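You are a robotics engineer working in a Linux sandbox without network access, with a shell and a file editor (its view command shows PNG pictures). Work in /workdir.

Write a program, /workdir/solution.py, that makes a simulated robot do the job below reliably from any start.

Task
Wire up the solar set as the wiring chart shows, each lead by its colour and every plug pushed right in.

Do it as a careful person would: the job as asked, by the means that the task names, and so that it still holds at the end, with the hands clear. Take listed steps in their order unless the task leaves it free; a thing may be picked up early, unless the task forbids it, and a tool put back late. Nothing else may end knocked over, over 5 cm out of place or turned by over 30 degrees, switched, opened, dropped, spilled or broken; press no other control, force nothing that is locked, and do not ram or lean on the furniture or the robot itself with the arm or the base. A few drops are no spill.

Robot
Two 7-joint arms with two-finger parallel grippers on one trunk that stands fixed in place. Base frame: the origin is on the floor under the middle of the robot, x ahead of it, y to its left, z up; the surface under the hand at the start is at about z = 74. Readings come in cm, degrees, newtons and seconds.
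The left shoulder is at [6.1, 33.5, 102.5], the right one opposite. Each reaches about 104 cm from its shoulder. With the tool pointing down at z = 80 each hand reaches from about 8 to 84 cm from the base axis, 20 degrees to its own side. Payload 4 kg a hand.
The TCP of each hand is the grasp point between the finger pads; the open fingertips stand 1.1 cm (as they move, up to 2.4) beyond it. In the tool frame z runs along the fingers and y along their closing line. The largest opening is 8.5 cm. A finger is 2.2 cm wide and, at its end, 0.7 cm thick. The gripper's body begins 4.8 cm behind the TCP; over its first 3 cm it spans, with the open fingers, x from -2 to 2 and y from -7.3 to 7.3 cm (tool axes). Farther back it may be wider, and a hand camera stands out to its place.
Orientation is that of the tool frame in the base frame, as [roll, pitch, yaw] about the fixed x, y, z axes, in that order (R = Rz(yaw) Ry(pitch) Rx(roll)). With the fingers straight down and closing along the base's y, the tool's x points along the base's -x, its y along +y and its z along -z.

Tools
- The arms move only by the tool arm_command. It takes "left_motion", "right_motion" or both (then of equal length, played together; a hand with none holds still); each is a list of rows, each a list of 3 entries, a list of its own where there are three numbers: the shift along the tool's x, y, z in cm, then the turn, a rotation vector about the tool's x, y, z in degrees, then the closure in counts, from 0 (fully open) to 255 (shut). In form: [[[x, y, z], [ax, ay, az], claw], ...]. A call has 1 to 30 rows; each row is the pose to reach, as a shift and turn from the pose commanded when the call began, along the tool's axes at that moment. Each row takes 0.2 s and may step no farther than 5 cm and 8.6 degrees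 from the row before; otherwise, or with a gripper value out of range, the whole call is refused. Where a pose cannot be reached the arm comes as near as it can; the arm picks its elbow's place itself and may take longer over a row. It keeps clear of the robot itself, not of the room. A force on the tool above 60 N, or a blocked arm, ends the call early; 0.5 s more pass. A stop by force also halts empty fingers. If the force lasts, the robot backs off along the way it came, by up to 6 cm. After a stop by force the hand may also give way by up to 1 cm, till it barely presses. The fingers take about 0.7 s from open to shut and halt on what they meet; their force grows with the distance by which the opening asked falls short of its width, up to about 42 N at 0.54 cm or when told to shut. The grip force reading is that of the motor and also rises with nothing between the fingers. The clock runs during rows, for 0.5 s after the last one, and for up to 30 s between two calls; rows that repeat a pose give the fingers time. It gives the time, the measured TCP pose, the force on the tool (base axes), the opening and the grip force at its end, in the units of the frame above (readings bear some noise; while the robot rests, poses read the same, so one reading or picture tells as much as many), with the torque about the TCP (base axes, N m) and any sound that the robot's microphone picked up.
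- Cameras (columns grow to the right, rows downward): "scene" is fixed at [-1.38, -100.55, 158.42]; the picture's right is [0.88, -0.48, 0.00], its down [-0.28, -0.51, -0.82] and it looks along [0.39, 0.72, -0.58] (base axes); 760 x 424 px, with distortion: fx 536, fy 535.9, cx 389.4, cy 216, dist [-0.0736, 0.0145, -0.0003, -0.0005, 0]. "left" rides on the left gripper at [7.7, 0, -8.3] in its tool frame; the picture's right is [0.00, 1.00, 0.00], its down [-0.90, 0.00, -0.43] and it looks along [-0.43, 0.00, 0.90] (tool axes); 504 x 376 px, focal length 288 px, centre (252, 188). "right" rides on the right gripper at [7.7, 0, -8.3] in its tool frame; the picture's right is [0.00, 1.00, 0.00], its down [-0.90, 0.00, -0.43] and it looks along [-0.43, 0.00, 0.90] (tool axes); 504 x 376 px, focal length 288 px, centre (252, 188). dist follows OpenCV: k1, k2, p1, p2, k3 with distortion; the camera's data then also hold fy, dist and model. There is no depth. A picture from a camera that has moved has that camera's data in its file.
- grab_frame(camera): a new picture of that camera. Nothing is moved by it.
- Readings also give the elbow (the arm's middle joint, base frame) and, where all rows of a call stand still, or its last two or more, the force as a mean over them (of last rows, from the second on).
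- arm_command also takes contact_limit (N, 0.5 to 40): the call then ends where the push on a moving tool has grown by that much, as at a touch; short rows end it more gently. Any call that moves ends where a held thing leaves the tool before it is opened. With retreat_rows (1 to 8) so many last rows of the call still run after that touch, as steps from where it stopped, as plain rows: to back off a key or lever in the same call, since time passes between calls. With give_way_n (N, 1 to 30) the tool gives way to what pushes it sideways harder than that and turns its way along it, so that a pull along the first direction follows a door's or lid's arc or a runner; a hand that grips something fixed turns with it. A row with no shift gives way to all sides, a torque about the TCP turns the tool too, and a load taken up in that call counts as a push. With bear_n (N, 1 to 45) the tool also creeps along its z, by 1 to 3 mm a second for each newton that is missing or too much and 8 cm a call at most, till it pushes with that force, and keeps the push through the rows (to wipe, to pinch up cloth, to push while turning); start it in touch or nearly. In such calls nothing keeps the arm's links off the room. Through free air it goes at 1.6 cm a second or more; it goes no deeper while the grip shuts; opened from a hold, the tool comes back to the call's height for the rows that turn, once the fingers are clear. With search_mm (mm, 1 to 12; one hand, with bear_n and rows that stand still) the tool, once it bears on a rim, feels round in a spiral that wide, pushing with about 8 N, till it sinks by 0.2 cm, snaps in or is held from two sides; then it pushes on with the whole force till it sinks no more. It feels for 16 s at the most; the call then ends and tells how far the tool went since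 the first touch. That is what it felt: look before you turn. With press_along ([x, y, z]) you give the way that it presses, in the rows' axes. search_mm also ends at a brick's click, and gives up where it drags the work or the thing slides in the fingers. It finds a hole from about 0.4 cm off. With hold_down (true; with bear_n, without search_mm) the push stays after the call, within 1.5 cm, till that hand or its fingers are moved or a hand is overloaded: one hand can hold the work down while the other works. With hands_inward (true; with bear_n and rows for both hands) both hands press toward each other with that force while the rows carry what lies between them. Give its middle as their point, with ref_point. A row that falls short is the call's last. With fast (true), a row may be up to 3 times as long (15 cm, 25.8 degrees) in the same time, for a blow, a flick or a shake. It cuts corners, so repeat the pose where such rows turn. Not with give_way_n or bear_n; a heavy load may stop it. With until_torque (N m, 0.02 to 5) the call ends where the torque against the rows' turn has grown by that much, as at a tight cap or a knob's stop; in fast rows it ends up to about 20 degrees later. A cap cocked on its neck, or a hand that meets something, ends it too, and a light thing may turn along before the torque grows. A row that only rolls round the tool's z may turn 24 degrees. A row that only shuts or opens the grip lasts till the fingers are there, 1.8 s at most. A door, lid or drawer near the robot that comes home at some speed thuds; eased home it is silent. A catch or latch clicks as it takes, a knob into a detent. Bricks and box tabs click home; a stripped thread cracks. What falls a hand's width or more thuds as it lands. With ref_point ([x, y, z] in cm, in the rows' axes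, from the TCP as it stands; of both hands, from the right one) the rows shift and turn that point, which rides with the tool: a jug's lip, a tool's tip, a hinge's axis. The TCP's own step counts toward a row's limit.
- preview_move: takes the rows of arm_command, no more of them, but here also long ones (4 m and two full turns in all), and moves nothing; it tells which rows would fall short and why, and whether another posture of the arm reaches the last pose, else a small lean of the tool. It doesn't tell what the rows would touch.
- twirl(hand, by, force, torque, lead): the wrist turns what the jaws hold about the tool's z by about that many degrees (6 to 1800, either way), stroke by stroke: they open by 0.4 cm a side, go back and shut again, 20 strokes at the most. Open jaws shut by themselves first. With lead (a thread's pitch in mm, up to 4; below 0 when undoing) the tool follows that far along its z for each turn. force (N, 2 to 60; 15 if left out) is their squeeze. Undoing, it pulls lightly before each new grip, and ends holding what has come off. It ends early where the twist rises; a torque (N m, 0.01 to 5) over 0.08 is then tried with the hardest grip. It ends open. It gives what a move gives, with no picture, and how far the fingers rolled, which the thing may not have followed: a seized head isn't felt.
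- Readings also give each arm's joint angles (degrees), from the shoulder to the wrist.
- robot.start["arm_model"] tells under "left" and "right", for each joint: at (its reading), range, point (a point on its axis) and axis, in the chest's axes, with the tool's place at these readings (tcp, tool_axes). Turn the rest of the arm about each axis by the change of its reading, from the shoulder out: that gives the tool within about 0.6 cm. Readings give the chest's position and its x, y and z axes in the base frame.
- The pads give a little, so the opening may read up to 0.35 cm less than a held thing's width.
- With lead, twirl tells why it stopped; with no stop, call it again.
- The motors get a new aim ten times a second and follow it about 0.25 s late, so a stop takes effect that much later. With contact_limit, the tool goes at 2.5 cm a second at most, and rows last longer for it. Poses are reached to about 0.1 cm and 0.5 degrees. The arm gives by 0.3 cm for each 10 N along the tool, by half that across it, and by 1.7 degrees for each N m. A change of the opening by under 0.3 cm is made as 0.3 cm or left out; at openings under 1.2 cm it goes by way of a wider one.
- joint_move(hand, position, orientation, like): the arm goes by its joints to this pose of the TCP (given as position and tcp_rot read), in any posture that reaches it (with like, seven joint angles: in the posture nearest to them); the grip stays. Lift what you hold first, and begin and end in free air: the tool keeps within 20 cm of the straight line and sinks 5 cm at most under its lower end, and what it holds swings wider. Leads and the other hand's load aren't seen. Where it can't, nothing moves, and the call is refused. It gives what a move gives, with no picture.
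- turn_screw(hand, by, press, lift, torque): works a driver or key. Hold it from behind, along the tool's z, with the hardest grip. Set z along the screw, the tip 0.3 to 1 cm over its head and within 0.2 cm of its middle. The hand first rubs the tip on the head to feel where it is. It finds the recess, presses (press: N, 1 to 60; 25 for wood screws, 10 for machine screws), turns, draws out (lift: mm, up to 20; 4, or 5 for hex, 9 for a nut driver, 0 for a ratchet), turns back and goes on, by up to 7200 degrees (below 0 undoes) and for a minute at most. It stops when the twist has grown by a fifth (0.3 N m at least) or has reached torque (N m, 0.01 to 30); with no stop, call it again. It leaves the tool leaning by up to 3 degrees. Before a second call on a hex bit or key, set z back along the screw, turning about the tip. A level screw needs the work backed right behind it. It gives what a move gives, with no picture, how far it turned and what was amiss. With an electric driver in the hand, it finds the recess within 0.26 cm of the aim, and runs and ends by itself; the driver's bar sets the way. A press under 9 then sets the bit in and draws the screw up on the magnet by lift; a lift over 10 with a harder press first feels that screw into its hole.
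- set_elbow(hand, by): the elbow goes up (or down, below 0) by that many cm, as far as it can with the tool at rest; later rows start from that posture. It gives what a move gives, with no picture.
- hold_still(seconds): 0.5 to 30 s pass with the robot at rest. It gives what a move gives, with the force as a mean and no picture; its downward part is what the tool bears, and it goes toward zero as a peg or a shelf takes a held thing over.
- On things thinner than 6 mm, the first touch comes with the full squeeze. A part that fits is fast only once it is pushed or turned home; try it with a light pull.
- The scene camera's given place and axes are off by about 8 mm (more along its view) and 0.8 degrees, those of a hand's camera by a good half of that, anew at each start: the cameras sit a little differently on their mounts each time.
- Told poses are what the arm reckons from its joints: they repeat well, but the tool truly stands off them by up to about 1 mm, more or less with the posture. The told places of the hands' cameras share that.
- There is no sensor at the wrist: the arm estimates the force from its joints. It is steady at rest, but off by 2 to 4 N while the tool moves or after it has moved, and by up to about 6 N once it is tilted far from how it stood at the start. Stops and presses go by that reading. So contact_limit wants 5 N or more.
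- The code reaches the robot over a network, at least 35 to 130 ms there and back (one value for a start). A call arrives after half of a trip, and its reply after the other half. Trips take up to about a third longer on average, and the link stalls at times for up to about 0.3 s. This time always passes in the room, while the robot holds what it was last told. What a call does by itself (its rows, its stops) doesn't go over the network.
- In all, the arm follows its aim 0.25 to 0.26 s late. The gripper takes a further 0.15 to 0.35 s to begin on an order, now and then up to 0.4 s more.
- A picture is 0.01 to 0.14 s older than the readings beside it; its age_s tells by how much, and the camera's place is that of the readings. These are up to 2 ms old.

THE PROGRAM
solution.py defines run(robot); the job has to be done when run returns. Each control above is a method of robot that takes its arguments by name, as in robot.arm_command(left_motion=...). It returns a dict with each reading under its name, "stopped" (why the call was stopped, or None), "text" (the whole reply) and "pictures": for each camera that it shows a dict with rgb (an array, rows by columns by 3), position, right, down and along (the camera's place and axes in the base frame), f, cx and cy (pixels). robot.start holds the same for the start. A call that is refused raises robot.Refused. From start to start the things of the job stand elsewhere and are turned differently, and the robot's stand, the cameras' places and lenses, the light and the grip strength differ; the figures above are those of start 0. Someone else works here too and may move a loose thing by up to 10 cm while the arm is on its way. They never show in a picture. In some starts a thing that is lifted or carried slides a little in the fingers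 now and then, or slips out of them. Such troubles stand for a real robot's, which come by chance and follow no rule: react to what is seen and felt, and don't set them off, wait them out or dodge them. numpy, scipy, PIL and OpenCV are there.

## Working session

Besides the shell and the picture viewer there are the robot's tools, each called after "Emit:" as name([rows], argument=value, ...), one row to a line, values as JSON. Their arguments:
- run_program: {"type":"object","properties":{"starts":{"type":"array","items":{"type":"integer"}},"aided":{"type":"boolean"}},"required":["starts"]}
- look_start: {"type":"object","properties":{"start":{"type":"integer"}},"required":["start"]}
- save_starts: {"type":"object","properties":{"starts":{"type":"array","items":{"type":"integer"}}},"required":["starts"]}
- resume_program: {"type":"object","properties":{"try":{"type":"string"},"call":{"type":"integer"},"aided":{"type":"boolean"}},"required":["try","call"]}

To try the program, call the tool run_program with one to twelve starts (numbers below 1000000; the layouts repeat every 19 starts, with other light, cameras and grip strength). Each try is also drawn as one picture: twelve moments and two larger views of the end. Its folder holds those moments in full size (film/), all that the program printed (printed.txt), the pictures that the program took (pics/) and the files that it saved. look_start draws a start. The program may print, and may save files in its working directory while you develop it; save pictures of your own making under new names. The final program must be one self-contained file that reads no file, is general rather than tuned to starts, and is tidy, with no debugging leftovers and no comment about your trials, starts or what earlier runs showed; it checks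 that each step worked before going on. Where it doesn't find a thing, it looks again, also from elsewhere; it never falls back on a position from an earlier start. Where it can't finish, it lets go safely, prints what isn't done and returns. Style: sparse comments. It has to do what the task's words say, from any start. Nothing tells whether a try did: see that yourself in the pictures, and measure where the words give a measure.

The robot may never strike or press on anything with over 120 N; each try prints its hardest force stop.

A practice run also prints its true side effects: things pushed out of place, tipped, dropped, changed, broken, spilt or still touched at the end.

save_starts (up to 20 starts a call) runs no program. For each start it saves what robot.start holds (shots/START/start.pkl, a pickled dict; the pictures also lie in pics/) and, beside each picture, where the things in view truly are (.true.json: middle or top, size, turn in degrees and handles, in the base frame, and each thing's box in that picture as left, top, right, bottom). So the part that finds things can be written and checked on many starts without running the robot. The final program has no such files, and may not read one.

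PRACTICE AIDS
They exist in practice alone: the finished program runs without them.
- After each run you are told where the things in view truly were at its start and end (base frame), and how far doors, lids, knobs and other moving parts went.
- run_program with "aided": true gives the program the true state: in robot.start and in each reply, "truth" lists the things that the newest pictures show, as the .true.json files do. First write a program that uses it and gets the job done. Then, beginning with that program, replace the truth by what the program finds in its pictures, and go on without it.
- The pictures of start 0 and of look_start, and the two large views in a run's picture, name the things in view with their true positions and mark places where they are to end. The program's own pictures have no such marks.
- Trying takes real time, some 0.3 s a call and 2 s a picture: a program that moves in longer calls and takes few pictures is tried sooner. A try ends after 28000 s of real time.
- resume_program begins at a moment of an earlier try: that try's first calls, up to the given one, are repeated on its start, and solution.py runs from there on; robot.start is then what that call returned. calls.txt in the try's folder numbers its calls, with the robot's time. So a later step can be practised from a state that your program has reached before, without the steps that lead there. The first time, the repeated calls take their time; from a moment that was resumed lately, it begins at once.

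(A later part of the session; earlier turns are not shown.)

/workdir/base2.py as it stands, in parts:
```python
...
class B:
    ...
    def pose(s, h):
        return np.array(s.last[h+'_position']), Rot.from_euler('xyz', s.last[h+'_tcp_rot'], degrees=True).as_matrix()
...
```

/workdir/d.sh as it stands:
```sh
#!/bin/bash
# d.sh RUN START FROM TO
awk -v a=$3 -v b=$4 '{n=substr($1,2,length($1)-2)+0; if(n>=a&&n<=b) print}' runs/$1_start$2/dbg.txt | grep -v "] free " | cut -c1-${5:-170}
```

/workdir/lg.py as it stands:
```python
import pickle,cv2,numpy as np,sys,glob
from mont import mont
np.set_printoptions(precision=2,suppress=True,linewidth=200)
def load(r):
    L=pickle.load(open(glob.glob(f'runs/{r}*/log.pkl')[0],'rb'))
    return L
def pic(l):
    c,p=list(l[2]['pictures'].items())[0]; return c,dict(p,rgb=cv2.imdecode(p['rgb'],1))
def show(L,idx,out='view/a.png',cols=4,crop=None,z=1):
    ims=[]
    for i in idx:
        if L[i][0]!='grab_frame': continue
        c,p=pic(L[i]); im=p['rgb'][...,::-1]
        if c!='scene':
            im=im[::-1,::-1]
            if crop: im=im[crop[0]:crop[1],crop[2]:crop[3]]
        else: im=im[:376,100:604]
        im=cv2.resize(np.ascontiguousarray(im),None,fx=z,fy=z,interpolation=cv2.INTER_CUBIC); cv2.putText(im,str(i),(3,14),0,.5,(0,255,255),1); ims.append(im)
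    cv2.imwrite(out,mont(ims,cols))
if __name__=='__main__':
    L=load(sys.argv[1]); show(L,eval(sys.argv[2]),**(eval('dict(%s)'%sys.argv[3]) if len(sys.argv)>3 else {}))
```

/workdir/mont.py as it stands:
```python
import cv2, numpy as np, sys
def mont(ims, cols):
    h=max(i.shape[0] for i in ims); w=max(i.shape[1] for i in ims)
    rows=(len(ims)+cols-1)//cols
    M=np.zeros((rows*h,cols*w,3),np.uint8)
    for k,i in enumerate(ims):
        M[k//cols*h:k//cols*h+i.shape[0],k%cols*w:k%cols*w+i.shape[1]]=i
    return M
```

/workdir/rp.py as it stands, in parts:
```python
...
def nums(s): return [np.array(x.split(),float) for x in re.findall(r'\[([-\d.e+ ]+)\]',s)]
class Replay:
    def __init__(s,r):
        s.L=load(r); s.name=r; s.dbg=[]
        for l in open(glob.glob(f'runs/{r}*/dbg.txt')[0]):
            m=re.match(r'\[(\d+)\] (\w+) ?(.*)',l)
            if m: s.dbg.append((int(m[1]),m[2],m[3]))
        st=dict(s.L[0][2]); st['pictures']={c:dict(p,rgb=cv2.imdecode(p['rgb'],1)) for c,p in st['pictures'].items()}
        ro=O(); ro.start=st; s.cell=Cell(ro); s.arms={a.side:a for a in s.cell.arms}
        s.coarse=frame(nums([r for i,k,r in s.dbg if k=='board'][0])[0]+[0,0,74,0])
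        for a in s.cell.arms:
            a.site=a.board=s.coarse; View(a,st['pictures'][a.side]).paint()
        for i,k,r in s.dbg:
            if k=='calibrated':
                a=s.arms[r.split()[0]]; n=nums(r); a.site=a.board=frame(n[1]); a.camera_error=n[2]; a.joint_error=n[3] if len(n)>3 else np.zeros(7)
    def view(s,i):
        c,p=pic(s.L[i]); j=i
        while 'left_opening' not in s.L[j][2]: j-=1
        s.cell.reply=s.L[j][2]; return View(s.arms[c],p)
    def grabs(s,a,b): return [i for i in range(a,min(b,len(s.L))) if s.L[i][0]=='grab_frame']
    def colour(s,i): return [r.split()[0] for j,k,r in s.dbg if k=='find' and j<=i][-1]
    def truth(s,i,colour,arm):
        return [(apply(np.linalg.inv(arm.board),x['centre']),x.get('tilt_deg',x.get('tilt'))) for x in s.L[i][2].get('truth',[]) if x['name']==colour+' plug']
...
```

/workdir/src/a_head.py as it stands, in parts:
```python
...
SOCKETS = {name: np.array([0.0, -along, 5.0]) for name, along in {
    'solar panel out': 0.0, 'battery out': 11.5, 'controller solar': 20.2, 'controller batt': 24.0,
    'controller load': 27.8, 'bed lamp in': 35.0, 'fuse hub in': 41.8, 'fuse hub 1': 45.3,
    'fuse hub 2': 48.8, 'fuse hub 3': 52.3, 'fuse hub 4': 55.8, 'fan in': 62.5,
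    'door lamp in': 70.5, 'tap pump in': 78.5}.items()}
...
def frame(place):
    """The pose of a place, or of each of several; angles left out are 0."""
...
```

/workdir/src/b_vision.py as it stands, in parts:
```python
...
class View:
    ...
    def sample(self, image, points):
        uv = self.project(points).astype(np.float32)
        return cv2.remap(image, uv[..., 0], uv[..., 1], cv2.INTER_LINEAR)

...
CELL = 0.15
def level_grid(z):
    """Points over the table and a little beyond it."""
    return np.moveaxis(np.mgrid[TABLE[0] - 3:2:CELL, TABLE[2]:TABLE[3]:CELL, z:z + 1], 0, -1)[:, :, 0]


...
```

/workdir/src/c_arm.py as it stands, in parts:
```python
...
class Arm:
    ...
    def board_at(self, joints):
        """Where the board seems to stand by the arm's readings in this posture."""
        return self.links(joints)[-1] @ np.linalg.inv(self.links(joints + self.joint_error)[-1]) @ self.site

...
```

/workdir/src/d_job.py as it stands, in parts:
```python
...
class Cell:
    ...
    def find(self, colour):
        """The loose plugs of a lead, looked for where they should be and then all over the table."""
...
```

View /workdir/view/a.png

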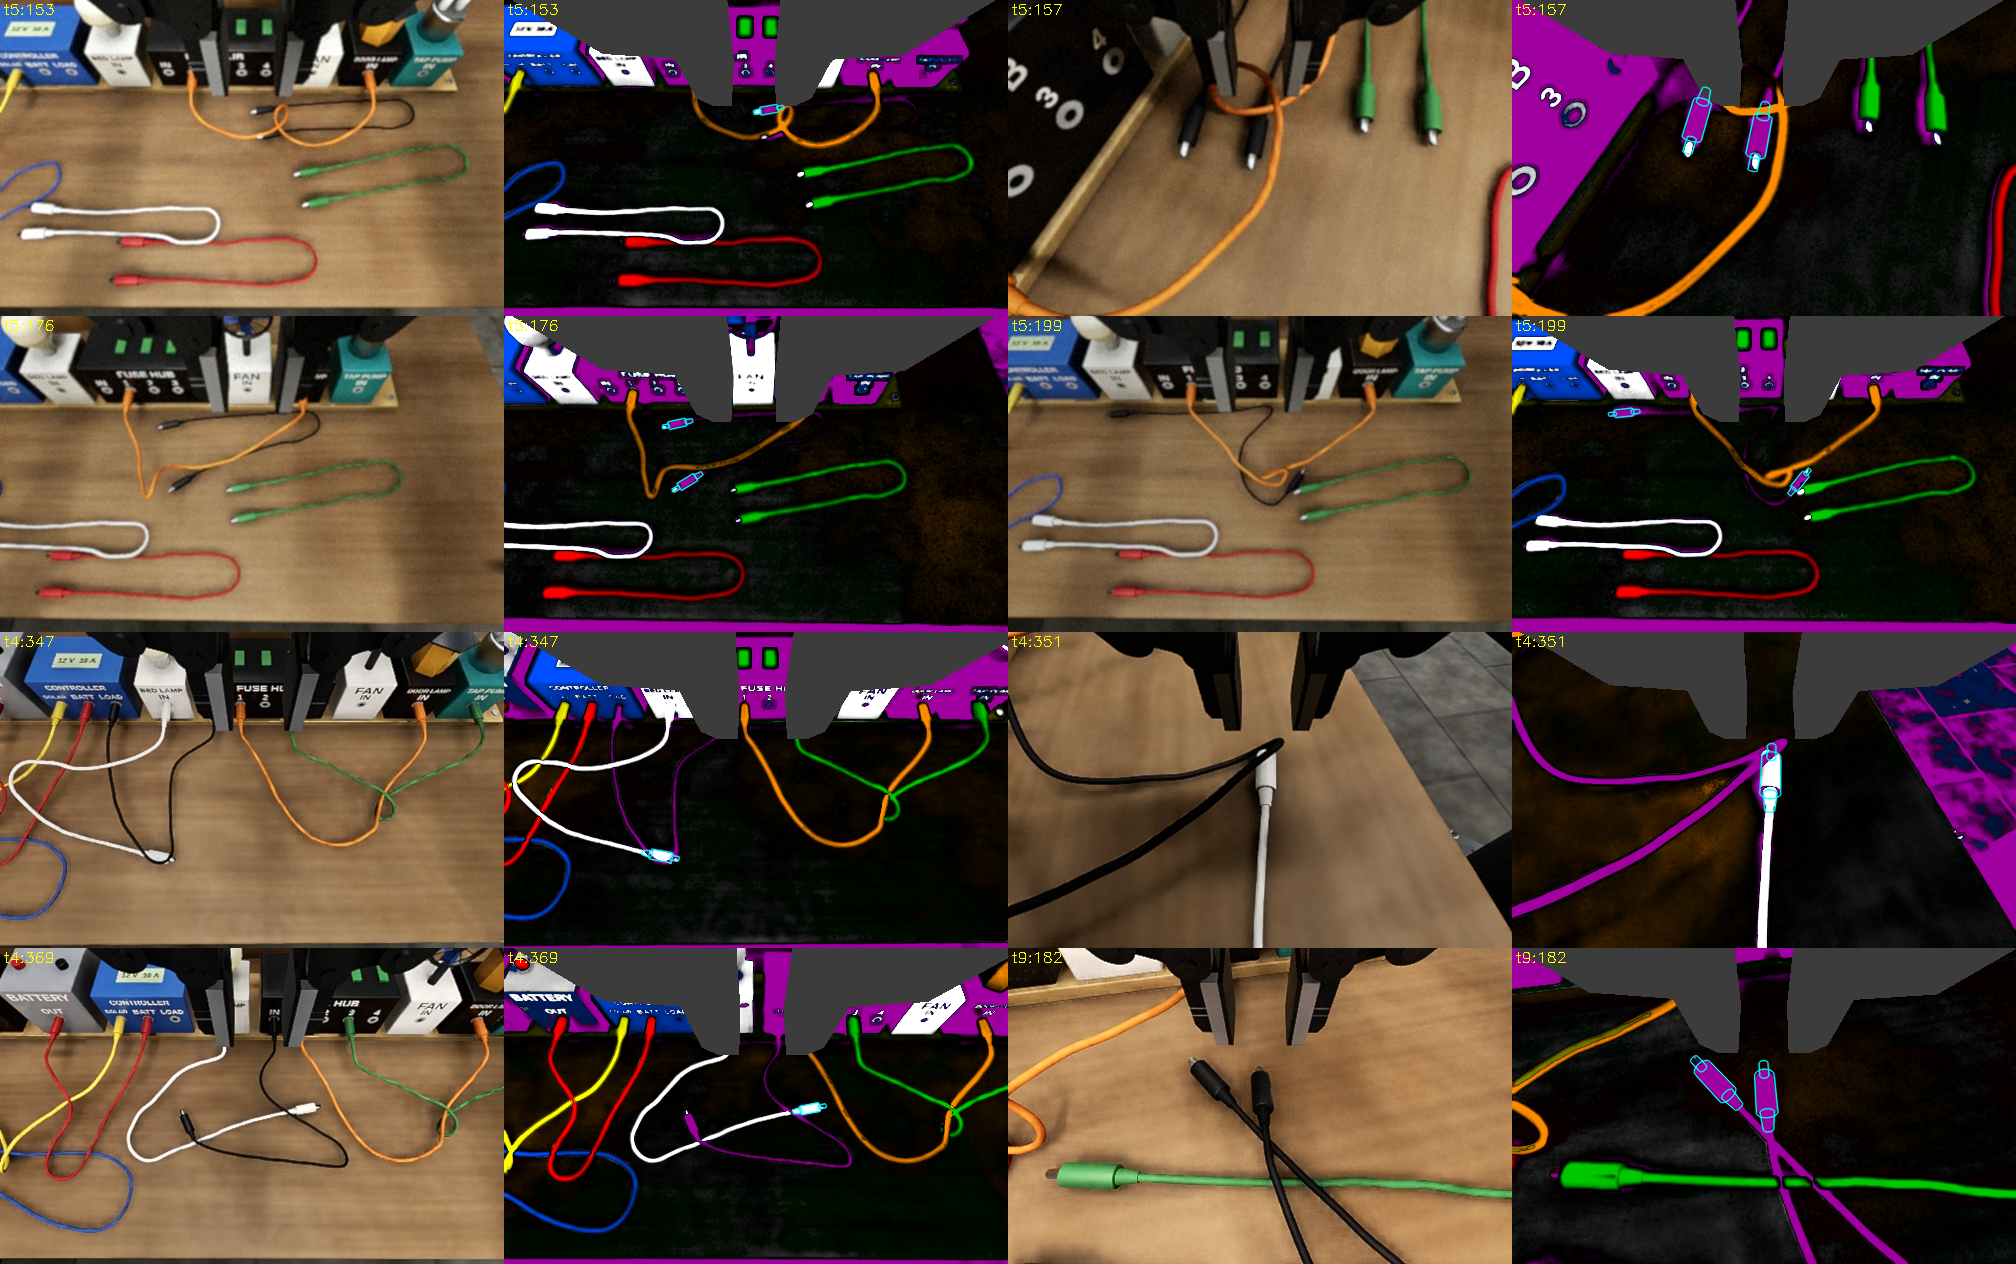

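```bash
cd /workdir && export OMP_NUM_THREADS=1 OPENBLAS_NUM_THREADS=1 && cat > t_lay.py <<'EOF'
from rp import *
# the overview after each first insertion, with the planned spot
ims=[]
for r in sys.argv[1:]:
    r=r if '_' in r else RUN+'_start'+r; RUN=r.split('_')[0]; R=Replay(r); D=R.dbg
    for n,(i,k,t) in enumerate(D):
        if k!='plan' or t.endswith('None'): continue
        nxt=[(j,kk,tt) for j,kk,tt in D[n+1:]]; e=[m for m,x in enumerate(nxt) if x[1]=='find']
        if not e: continue
        seg=nxt[:e[0]]
        if not any(x[1]=='top' for x in seg) or not any(x[1]=='push' and 'True' in x[2] for x in seg): continue
        f=nxt[e[0]]; col=f[2].split()[0]; v=R.view(R.grabs(0,f[0]+1)[-1]); spot=nums(t)[1]; sock=SOCKETS[t.split('] ')[-1]]
        G=level_grid(0.3); y=np.clip((spot[1]+sock[1])/2,-72,-2); G=G[:,np.abs(G[0,:,1]-y)<26][::-1,::-1][:,:340]
        im=np.ascontiguousarray(v.sample(v.rgb,G)[...,::-1]); c=((G[0,0,:2]-spot)/CELL).astype(int)
        cv2.circle(im,(int(c[1]),int(c[0])),8,(255,0,255),2); im=cv2.resize(im,None,fx=.66,fy=.66,interpolation=cv2.INTER_AREA)
        cv2.putText(im,f'{r.split("start")[1]}:{f[0]} {col[:3]} {spot[1]-sock[1]:.0f}',(3,145),0,.45,(255,255,0),1); ims.append(im)
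cv2.imwrite('view/a.png',mont(ims,8))
EOF
python3 t_lay.py 012_start1 2 4 5 7 9 10 11
```

```text
(no output)
```

View /workdir/view/a.png

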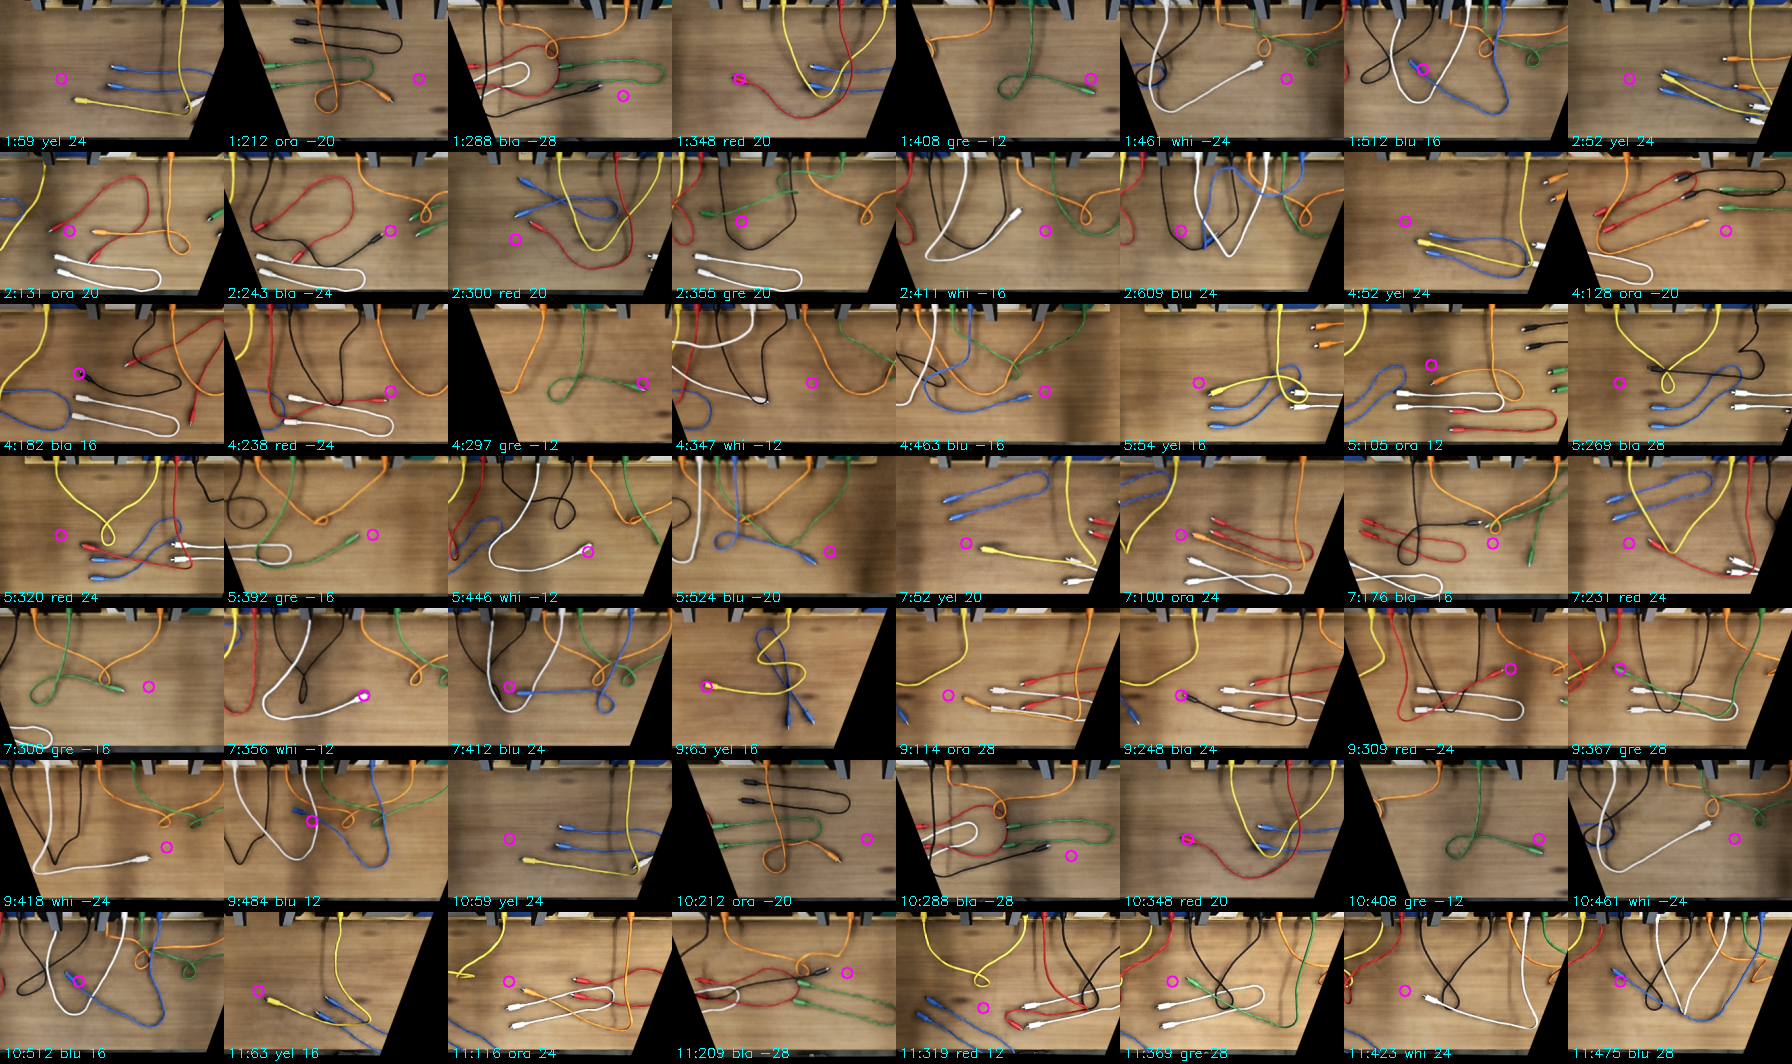

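```bash
cd /workdir && export OMP_NUM_THREADS=1 OPENBLAS_NUM_THREADS=1 && sed -i "s#glob.glob(f'runs/{r}\*/log.pkl')\[0\]#f'runs/{r}/log.pkl'#" lg.py && sed -i "s#glob.glob(f'runs/{r}\*/dbg.txt')\[0\]#f'runs/{r}/dbg.txt'#" rp.py && f(){ ./d.sh 012 $1 $2 $3 140 | grep -E "find|plan|cannot|TROUBLE" | sed 's/ition:.*//' | head -${4:-14}; echo; }; f 0 530 610; f 1 410 500; f 3 25 110; f 2 420 490 8; python3 - <<'EOF'
from rp import *
R=Replay('012_start8'); last=None
for i,l in enumerate(R.L):
    t=[np.round(x['centre'],1).tolist() for x in l[2].get('truth',[]) if x['name']=='white plug']
    if t and l[0] in('grab_frame','start') and (last is None or np.abs(np.array(t[0])-last).max()>1.0): print(i,[r for j,k,r in R.dbg if k=='find' and j<=i][-1:][0][:6] if i>30 else '',t); last=np.array(t[0])
EOF
```

```text
[543] find blue -8.7 [-15.8 -3.4 83.9 0.89] [-11.8 -3.6 84.2 0.73]
[548] plan 129.4 right [ -16. -4. -276. 0.] [-18. -4.38] [ -18. -4. -270. 0.] None
[564] find blue -4.38 [-18.1 -3.8 89.7 0.9] [-11.6 -3.2 82.9 0.78]
[569] plan 169.13 right [ -18. -4. -270. 0.] [-14. -24.38] [ -14. -24. -270. 0.] None
[581] TROUBLE the plug could not be carried
[585] find blue -24.11 [-12.5 -23.7 78. 0.71] [-13.7 -23.1 99.6 0.7]
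[589] plan 37.34 right [ -13. -28. -276. 0.] [-18. -24.] [ -18. -28. -270. 0.] None
[601] find blue -24.0 [-19. -23.9 105.1 0.83] [-17. -24.3 82.2 0.82] [-17.6 -30.4 -88.1 0.6]
[604] plan 37.61 right [-18. -28. -88. 0.] [-12. -24.] [ -16. -24. -180. 0.] None

[420] find blue -24.38 [-19.3 -22.8 83.6 0.88] [-18.6 -12.4 67.4 0.87]
[424] plan 128.09 right [ -19. -23. -276. 0.] [-14. -24.38] [ -14. -24. -270. 0.] None
[439] find blue -24.38 [-17.8 -20.9 86.3 0.88] [-18.7 -12.4 71.3 0.87]
[444] plan 161.01 right [ -19. -13. -289. 0.] [-14. -24.38] [ -14. -24. -270. 0.] None
[459] find blue -24.38 [-14. -23.9 89.6 0.87] [-17.7 -20.9 89.5 0.87]
[464] plan 165.03 right [ -14. -24. -270. 0.] [-18. -48.38] [ -18. -48. -270. 0.] None
[477] find blue -48.38 [-20.4 -24.4 85.6 0.84] [-21.2 -46.6 159.1 0.83]
[480] plan 47.58 right [ -21. -47. -201. 0.] [-20. -71.8] [-14. -56. 0. 0.] fuse hub 4

[29] find yellow -14.4 [-7.4 -2. 79.7 0.86] [-3.3 -2.8 79.8 0.84]
[34] plan 148.52 right [ -7. -2. -280. 0.] [-18. -0.38] [ -18. -0. -270. 0.] None
[50] find yellow -0.38 [-17.9 0. 89. 0.85] [-3.3 -2.7 62.8 0.84]
[55] plan 142.62 right [ -18. -0. -271. 0.] [-14. -0.38] [ -14. -0. -270. 0.] None
[71] find yellow -0.38 [-13.9 -0. 90.1 0.86] [-3.3 -2.9 57.7 0.83]
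[76] plan 162.67 right [ -14. -0. -270. 0.] [-12.38 -84. ] [ -12. -84. -360. 0.] None
[91] find yellow -84.0 [-12.1 -84.3 -19.7 0.82] [ -9.7 -49.7 70.4 0.61]
[96] plan 140.52 right [-12. -84. -20. 0.] [-18. -83.62] [-18. -84. -90. 0.] None
[110] find yellow -83.62 [-15.4 -81.8 -25.2 0.81]

[436] find blue 4.5 [-12.1 6.9 110.3 0.84] [-5.1 6.2 62.7 0.84]
[439] plan 126.23 left [-12. 7. 110. 0.] [-18. -0.38] [-18. -0. 90. 0.] None
[452] find blue -0.38 [-18.2 0.3 129.4 0.87] [-5.7 6. 72.8 0.85]
[455] plan 142.62 left [-18. 0. 129. 0.] [-12.38 -12. ] [-12. -12. 0. 0.] None
[468] find blue -12.0 [-5.9 6.4 56.3 0.84] [-15.6 -9.2 1.2 0.71] [-11.3 -7. 153.7 0.59]
[471] plan 140.49 left [-6. 6. 56. 0.] [-12.38 -12. ] [-12. -12. 0. 0.] None
[484] find blue -12.0 [-15.5 -10.8 19.8 0.81] [-12.9 -15.2 -28.3 0.78]
[489] plan 78.19 right [-16. -11. 20. 0.] [-18. -71.8] [-14. -56. 0. 0.] fuse hub 4

0  [[41.9, 2.5, 74.6], [46.0, 1.5, 74.6]]
317 green  [[34.9, -12.1, 0.6], [34.7, -7.9, 0.6]]
```

```bash
cd /workdir && export OMP_NUM_THREADS=1 OPENBLAS_NUM_THREADS=1 && python3 - <<'EOF'
from rp import *
R=Replay('012_start8'); ims=[]
for j,k,r in R.dbg:
    if k=='find' and j<330:
        g=R.grabs(0,j+1)[-1]; v=R.view(g); G=level_grid(0.3); G=G[:,np.abs(G[0,:,1]+28)<30][::-1,::-1]
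        im=np.ascontiguousarray(v.sample(v.rgb,G)[...,::-1]); im=cv2.resize(im,None,fx=.75,fy=.75,interpolation=cv2.INTER_AREA); cv2.putText(im,f'{g} {r[:6]} t={R.cell.reply["t"]:.0f}',(3,14),0,.5,(0,255,255),1); ims.append(im)
cv2.imwrite('view/a.png',mont(ims,5))
print([(i,l[2]['text'][l[2]['text'].find('thud')-60:][:90]) for i,l in enumerate(R.L) if 'thud' in l[2].get('text','')])
EOF
```

```text
[(76, ' [[1.0, 0.0, 0.0], [0.0, 1.0, 0.0], [0.0, 0.0, 1.0]]\nheard: thud, thud\nstops so far: 1')]
```

View /workdir/view/a.png

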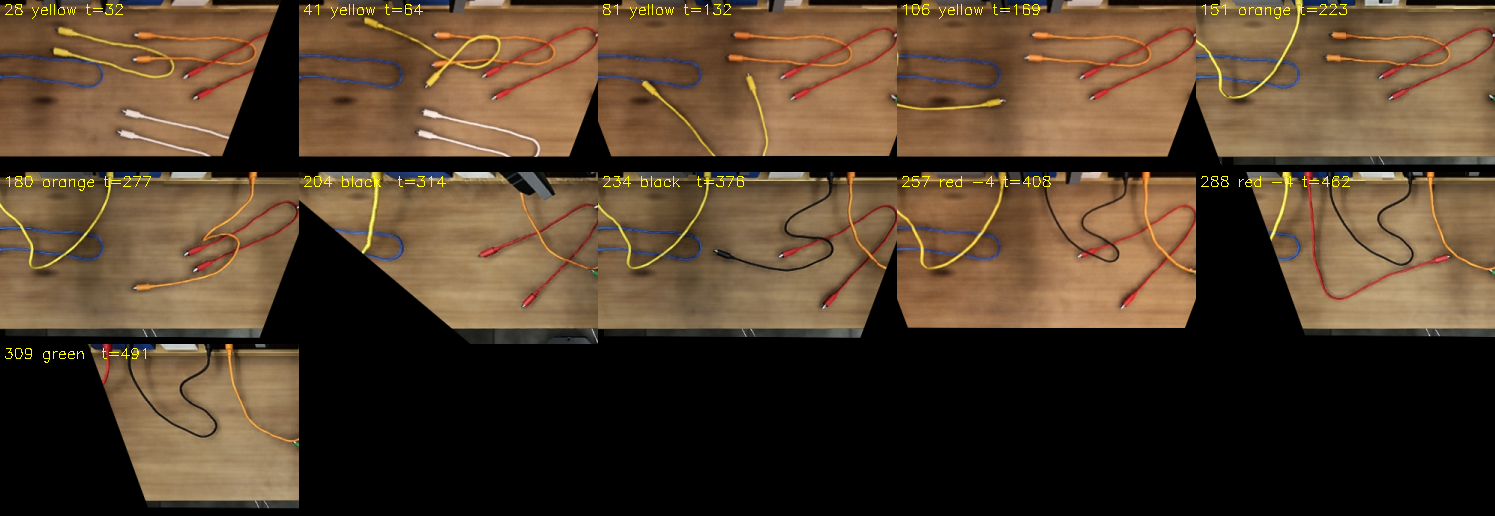

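```bash
cd /workdir && export OMP_NUM_THREADS=1 OPENBLAS_NUM_THREADS=1 && cat > t_tug.py <<'EOF'
from rp import *
# overview before each tug with the grasp drawn, and outcome
ims=[]; names=[]
for r in sys.argv[2:]:
    r=sys.argv[1]+'_start'+r; R=Replay(r); D=R.dbg
    for n,(i,k,t) in enumerate(D):
        if k!='TUG': continue
        seg=list(itertools.takewhile(lambda x:x[1]!='find',D[n+1:])); pl=[x for x in seg if x[1]=='plan']
        f=[x for x in D[:n] if x[1]=='find'][-1]; col=f[2].split()[0]; g=nums(pl[0][2]) if pl else None
        y=g[0][1] if pl else float(f[2].split()[1])
        vs=[R.view(R.grabs(0,x[0]+1)[-1]) for x in list(itertools.takewhile(lambda x:x[1]=='find',D[:n][::-1]))] or [R.view(R.grabs(0,f[0]+1)[-1])]
        v=min(vs,key=lambda v:abs(v.pose[1,3]-y))
        G=level_grid(0.3); G=G[:,np.abs(G[0,:,1]-np.clip(y,-80,5))<19][::-1,::-1][:,:250]
        im=np.ascontiguousarray(v.sample(v.rgb,G)[...,::-1])
        if pl:
            for p,c in((g[0][:2],(255,0,255)),(g[1],(255,255,0))):
                q=((G[0,0,:2]-p)/CELL).astype(int); cv2.circle(im,(int(q[1]),int(q[0])),8,c,1)
        op=[x[2].split()[0] for x in seg if x[1] in('cord','tugged')]; st=[x[2].split()[3] for x in seg if x[1]=='STOPPED']
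        cv2.putText(im,f'{r.split("start")[1]}:{i} {col[:3]} {" ".join(op)} {"S" if st else ""}{" ".join(st)}',(3,222),0,.45,(255,255,0),1); ims.append(im)
cv2.imwrite('view/a.png',mont(ims[:49],7))
EOF
python3 t_tug.py 012 0 3 6 10 11; python3 - <<'EOF'
from rp import *
for k in range(12):
    L=load(f'012_start{k}')
    for i,(n,kw,r) in enumerate(L):
        if 'contact_limit' in kw and r['stopped']:
            s='left' if 'left_motion' in kw else 'right'; print(k,i,np.round(r[s+'_contact_force'],0),np.round(L[i-1][2][s+'_contact_force'],0),round(r[s+'_position'][2]-76.4),end=' | ')
EOF
```

```text
0 114 [ 4.  2. -3.] [1. 2. 1.] 10 | 0 261 [-0.  2.  1.] [ 1.  2. -1.] 1 | 0 291 [ 6.  1. -3.] [1. 1. 0.] 13 | 0 329 [ 4.  2. -3.] [ 2.  3. -1.] 9 | 3 283 [-2. -4. -3.] [ 0. -0.  1.] 13 | 3 381 [-1. -2. -3.] [-0.  1.  2.] 7 | 3 464 [ 3. -2. -3.] [-0. -2. -1.] 14 | 5 161 [ 3.  4. -1.] [2. 1. 6.] 9 | 6 252 [ 4.  2. -2.] [-2. -2. 12.] 9 | 11 173 [ 5. -0. -2.] [ 8. -1. 12.] 8 | 11 240 [3. 0. 0.] [ 3. -0.  2.] 1 | 
```

View /workdir/view/a.png

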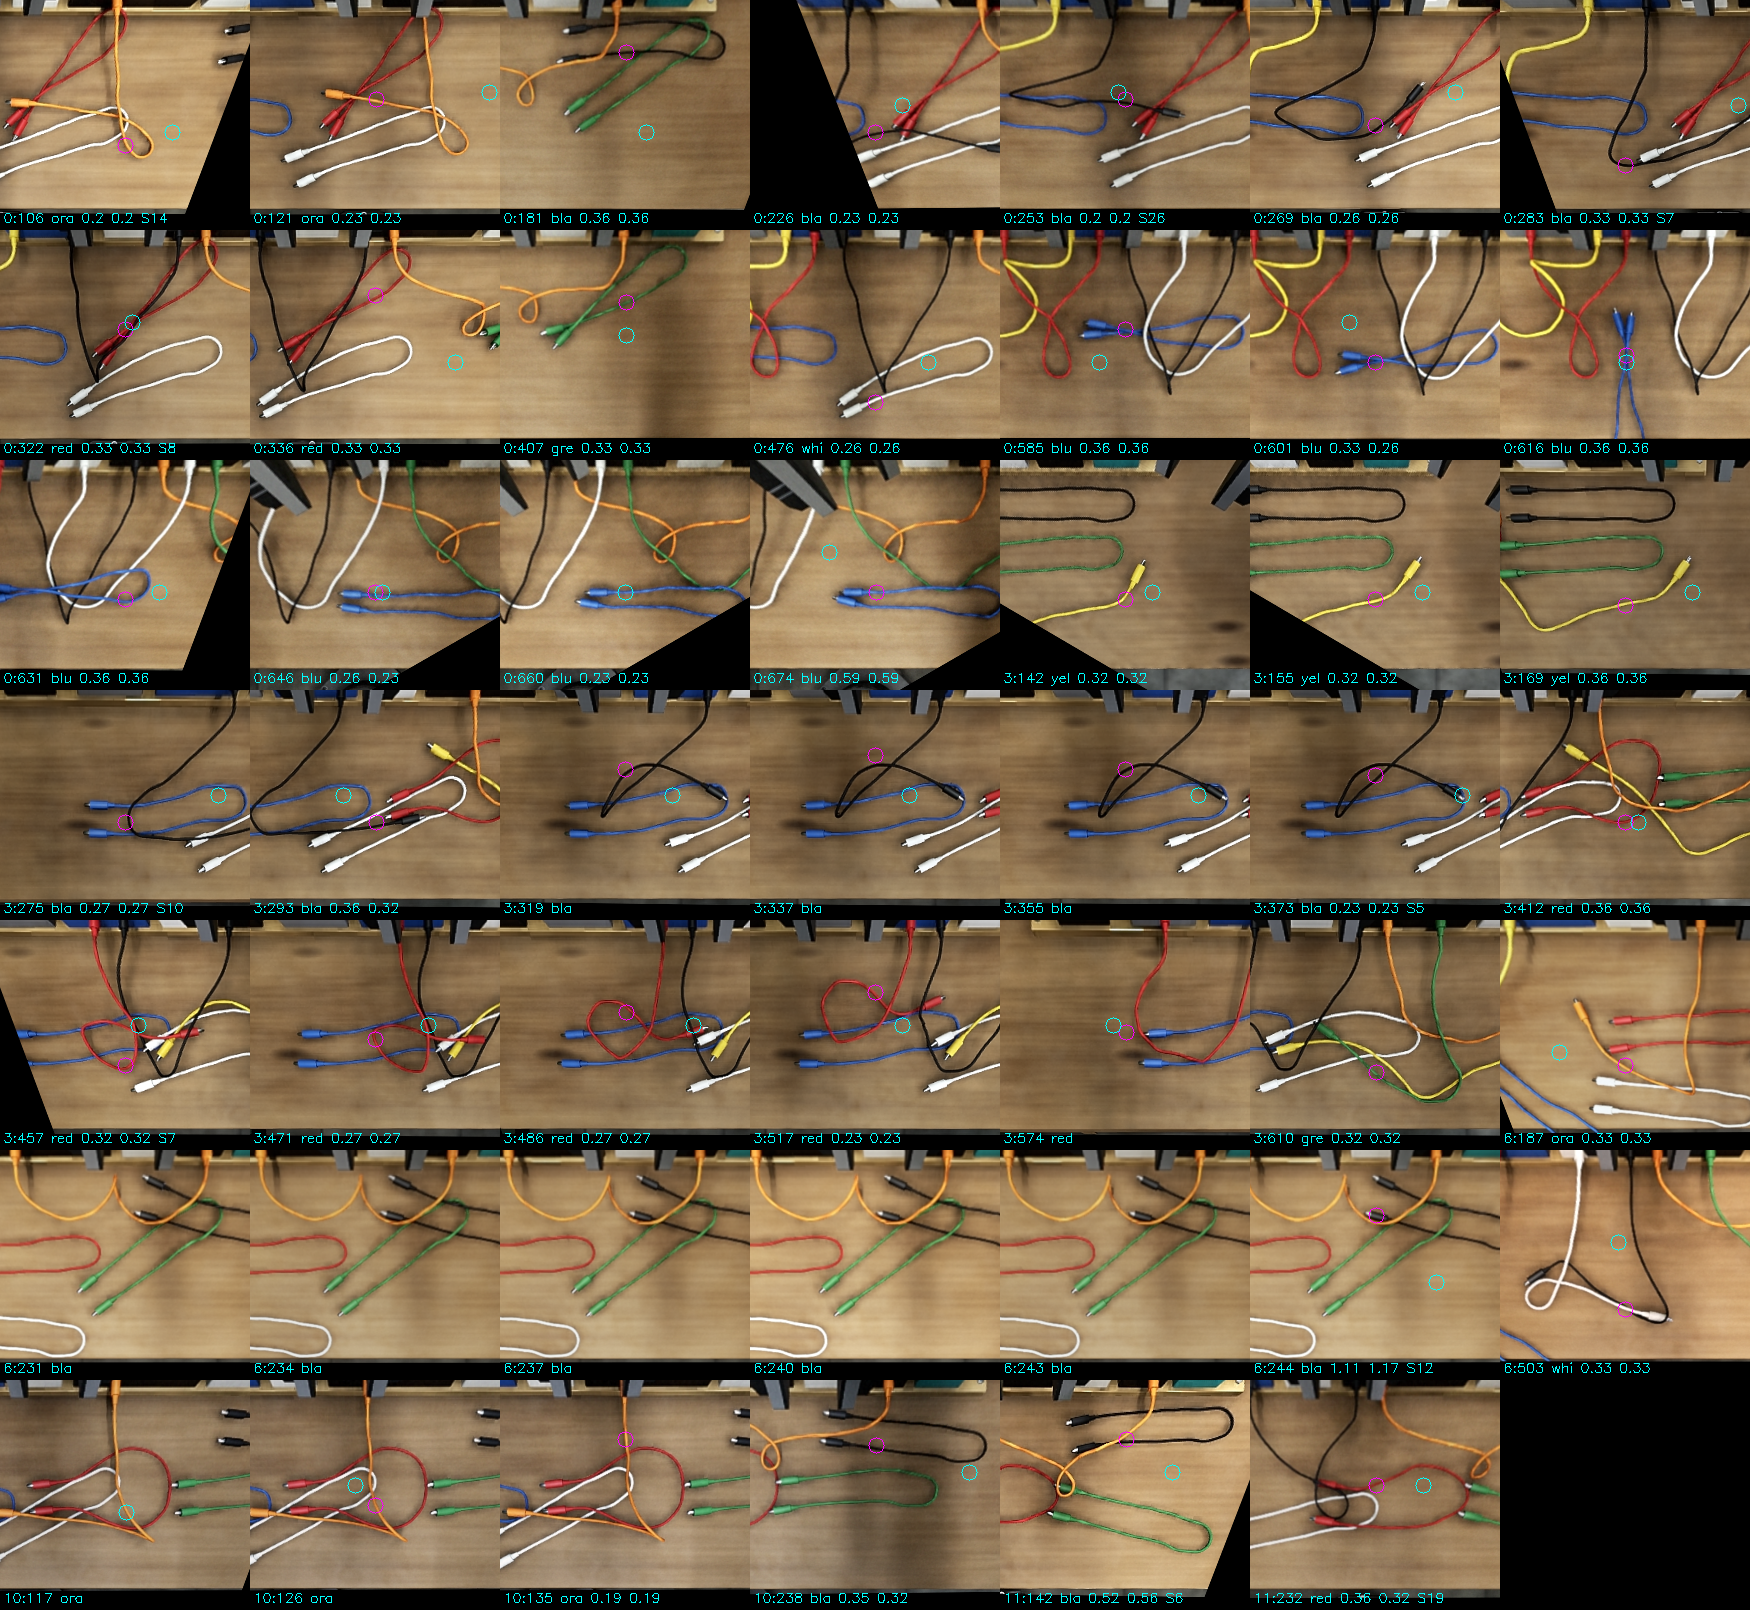

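```bash
cd /workdir && export OMP_NUM_THREADS=1 OPENBLAS_NUM_THREADS=1 && cat > t_ins.py <<'EOF'
from rp import *
# usage: t_ins.py bad|all RUN starts...
for k in sys.argv[3:]:
    R=Replay(sys.argv[2]+'_start'+k); D=R.dbg
    for n,(i,kk,t) in enumerate(D):
        if kk!='gripped': continue
        seg=list(itertools.takewhile(lambda x:x[1] not in('find','inspect'),D[n+1:])); P=[x for x in seg if x[1]=='push']
        if not P: continue
        ok='True' in P[-1][2]; tries=sum(x[2].startswith('7 ') for x in P)
        if sys.argv[1]=='bad' and ok and tries==1: continue
        col=R.colour(i); hv=[x for x in D[:n] if x[1]=='hover'][-1]; fr=[x for x in D[:n] if x[1]=='free'][-1]; p=nums(hv[2])[0]; f=nums(fr[2])[0]
        side=[x for x in D[:n] if x[1]=='plan'][-1][2].split()[1]; arm=R.arms[side]; g=R.grabs(0,hv[0]+1)[-1]; v=R.view(g); arm.board=arm.board_at(v.joints)
        T=sorted(R.truth(g,col,arm),key=lambda c:np.linalg.norm(c[0]-p[:3])); e=''
        if T and np.linalg.norm(T[0][0]-p[:3])<1.5: e=(frame([0,0,0,p[3]])[:3,:3].T@(p[:3]-T[0][0])).round(2),T[0][1]
        h=nums(t); print(f'{k}:{i} {col[:3]} z{p[2]:.2f}/{f[2]:.2f} p{p[4]:.0f}/{f[4]:.0f} ov,h {" ".join(hv[2].split()[-2:])} err{e} op{t.split()[0]} hold{h[0][[0,2]]} Fz{h[1][2]:.0f} ->',
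              ' '.join(('| ' if x[2].startswith('7 ') else '')+'%.2f'%nums(x[2])[0][0] for x in P),'op',P[-1][2].split()[-1],'OK' if ok else '')
EOF
python3 t_ins.py bad 012 0 1 2 3 4 5 6 7 8 9 10 11 | sed 's/array//; s/np.float64//'; python3 t_ins.py all 012 7 4| sed 's/array//' | cut -c1-150 | head -14
```

```text
2:498 blu z0.60/0.87 p-0/3 ov,h 0.77 0.31 err(([ 0.08, -0.09,  0.01]), 90) op1.15 hold[-0.36 -0.3 ] Fz1 -> | -0.38 -0.25 -0.21 -0.07 0.02 0.03 0.04 | -0.19 0.04 0.05 0.05 0.05 0.06 0.67 | -0.21 0.67 op 1.15 
3:540 red z0.78/1.05 p-9/-9 ov,h 0.76 1.0 err(([ 0.1 , -0.1 , -0.08]), 78) op1.32 hold[-0.37 -0.25] Fz0 -> | -0.63 -0.49 -0.34 -0.19 0.65 | -0.53 -0.27 -0.12 0.47 0.67 op 1.05 
3:633 gre z0.60/0.83 p-0/-5 ov,h 0.78 0.07 err op1.2 hold[-0.38 -0.24] Fz1 -> | -0.38 -0.17 -0.13 -0.10 -0.09 -0.08 -0.08 | -0.57 -0.54 | -0.66 -0.65 op 1.15 
5:248 bla z0.60/0.47 p-0/2 ov,h 0.91 0.0 err(([0.2 , 0.03, 0.09]), 90) op1.15 hold[-0.42 -0.25] Fz1 -> | -0.79 -0.79 | -0.57 -0.32 0.14 op 1.15 OK
5:370 gre z0.60/0.75 p-0/2 ov,h 0.79 0.0 err op1.19 hold[-0.35 -0.32] Fz0 -> | -0.77 -0.77 | -0.52 -0.36 0.16 op 1.19 OK
6:270 bla z0.60/0.31 p-0/-2 ov,h 0.8 0.72 err(([-0.06,  0.05, -0.01]), 88) op1.17 hold[-0.41 -0.05] Fz11 -> | -1.09 -1.08 | -1.14 -1.13 | -1.51 -1.50 op 1.2 
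6:313 bla z0.80/0.49 p-8/-8 ov,h 0.74 0.92 err(([-0.08,  0.06, -0.11]), 75) op1.2 hold[-0.1   0.39] Fz16 -> | -0.73 -0.70 | -1.03 -1.03 | -0.71 -0.70 op 1.17 
8:50 yel z0.60/0.93 p-0/-6 ov,h 0.82 0.0 err(([ 0.07, -0.07, -0.06]), 84) op1.21 hold[-0.38 -0.27] Fz1 -> | -0.44 -0.22 -0.10 -0.10 -0.09 -0.09 -0.09 | -0.64 -0.63 | -0.65 -0.65 op 1.15 
8:615 blu z0.60/0.92 p-0/-6 ov,h 0.83 0.59 err(([ 0.09,  0.02, -0.13]), 82) op1.15 hold[-0.36 -0.07] Fz7 -> | -0.53 -0.53 | -0.39 -0.05 0.40 op 1.15 OK
9:188 bla z0.60/0.72 p-0/-6 ov,h 0.81 0.59 err(([ 0.02, -0.04, -0.21]), 80) op1.2 hold[-0.34  0.01] Fz2 -> | -0.60 -0.53 -0.37 -0.09 0.62 | -0.02 0.06 0.35 0.61 | -0.00 0.62 op 1.2 
9:280 red z0.60/0.56 p-0/-5 ov,h 0.75 0.69 err(([0.1 , 0.06, 0.04]), 90) op1.2 hold[-0.36 -0.15] Fz5 -> | -0.85 -0.80 | -1.17 -1.17 | -1.12 -0.81 -0.63 -0.51 -0.22 0.59 op 1.16 OK
9:453 blu z0.60/0.79 p-0/1 ov,h 0.81 0.05 err(([0.11, 0.08, 0.05]), 91) op1.2 hold[-0.41 -0.29] Fz-0 -> | -0.80 -0.80 | -0.76 -0.76 | -0.42 -0.22 0.11 op 1.16 OK
10:91 ora z0.60/0.82 p-0/-3 ov,h 0.77 0.12 err op1.19 hold[-0.36 -0.27] Fz2 -> | -0.64 -0.47 -0.25 0.40 0.62 | -0.70 -0.05 0.65 op 0.0 
10:262 bla z0.60/0.65 p-0/7 ov,h 0.88 0.0 err(([ 0.06, -0.06, -0.22]), 98) op1.19 hold[-0.4  -0.31] Fz0 -> | -0.80 -0.80 | -0.82 -0.83 | -0.51 -0.29 -0.26 0.40 op 1.16 OK
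10:521 blu z0.60/0.85 p-0/-4 ov,h 0.83 0.0 err(([ 0.13, -0.08, -0.13]), 84) op1.19 hold[-0.44 -0.29] Fz1 -> | -0.47 -0.33 -0.23 -0.21 -0.20 -0.19 -0.15 | -0.78 -0.79 | -0.75 -0.75 op 1.16 
10:556 blu z0.60/0.88 p-0/-3 ov,h 0.77 0.69 err(([ 0.14, -0.02, -0.14]), 84) op1.19 hold[-0.34 -0.29] Fz0 -> | -0.46 -0.31 -0.18 -0.16 -0.15 -0.13 -0.12 | -0.68 -0.68 | -0.67 -0.67 op 1.19 
11:260 red z0.60/0.74 p-0/-0 ov,h 0.84 0.0 err(([-0.03, -0.03,  0.02]), 90) op1.2 hold[-0.23 -0.24] Fz4 -> | -0.29 0.07 0.16 0.55 | -0.15 0.55 | -0.19 0.53 0.53 0.53 0.54 0.54 0.53 op 1.16 
7:35 yel z0.60/0.82 p-0/1 ov,h 0.85 0.43 err(([-0.01, -0.02, -0.07]), 90) op1.21 hold[-0.43 -0.25] Fz4 -> | -0.53 -0.40 0.08 op 1.21 OK
7:61 yel z0.60/0.74 p-0/1 ov,h 0.86 0.0 err(([-0.02,  0.  , -0.07]), 90) op1.21 hold[-0.45 -0.25] Fz5 -> | -0.53 -0.37 0.06 op 1.21 OK
7:82 ora z0.60/0.80 p-0/2 ov,h 0.82 0.0 err op1.21 hold[-0.39 -0.22] Fz1 -> | -0.65 -0.51 -0.35 0.07 op 1.21 OK
7:134 ora z0.60/0.76 p-0/1 ov,h 0.83 0.02 err op1.21 hold[-0.46 -0.29] Fz-1 -> | -0.58 -0.39 0.05 op 1.21 OK
7:157 bla z0.60/0.48 p-0/10 ov,h 0.86 0.41 err(([-0.02,  0.04, -0.02]), 90) op1.15 hold[-0.35  0.01] Fz-0 -> | -0.57 -0.35 -0.03 op 1.15 OK
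7:187 bla z0.60/0.19 p-0/-1 ov,h 0.76 0.0 err(([-0.18,  0.  , -0.02]), 90) op1.21 hold[-0.34 -0.25] Fz1 -> | -0.70 -0.61 -0.17 op 1.21 OK
7:213 red z0.60/0.72 p-0/-3 ov,h 0.87 0.67 err(([-0.01, -0.08, -0.08]), 90) op1.15 hold[-0.45  0.02] Fz10 -> | -0.67 -0.47 0.10 op 1.15 OK
7:254 red z0.60/0.88 p-0/-2 ov,h 0.79 0.3 err(([ 0.05, -0.11, -0.16]), 85) op1.21 hold[-0.32 -0.21] Fz5 -> | -0.59 -0.46 -0.32 0.04 op 1.21 OK
7:281 gre z0.60/0.76 p-0/3 ov,h 0.79 0.18 err op1.21 hold[-0.41 -0.35] Fz1 -> | -0.56 -0.39 0.08 op 1.21 OK
7:312 gre z0.60/0.69 p-0/2 ov,h 0.78 1.0 err op1.21 hold[-0.41 -0.23] Fz2 -> | -0.59 -0.40 0.10 op 1.21 OK
7:338 whi z0.60/0.81 p-0/1 ov,h 0.88 0.87 err(([-0.04,  0.03, -0.07]), 90) op1.21 hold[-0.44 -0.22] Fz9 -> | -0.43 -0.10 0.17 op 1.21 OK
7:369 whi z0.60/0.76 p-0/1 ov,h 0.77 0.92 err(([ 0.13, -0.14, -0.01]), 90) op1.15 hold[-0.37 -0.25] Fz0 -> | -0.50 -0.29 0.15 op 1.15 OK
7:393 blu z0.60/0.84 p-0/1 ov,h 0.8 0.1 err(([-0.05,  0.02, -0.07]), 90) op1.21 hold[-0.48 -0.25] Fz4 -> | -0.45 -0.01 op 1.21 OK
7:440 blu z0.60/0.77 p-0/-4 ov,h 0.82 0.0 err(([ 0.07, -0.08, -0.13]), 86) op1.15 hold[-0.4  -0.31] Fz-0 -> | -0.45 -0.24 0.14 op 1.15 OK
```

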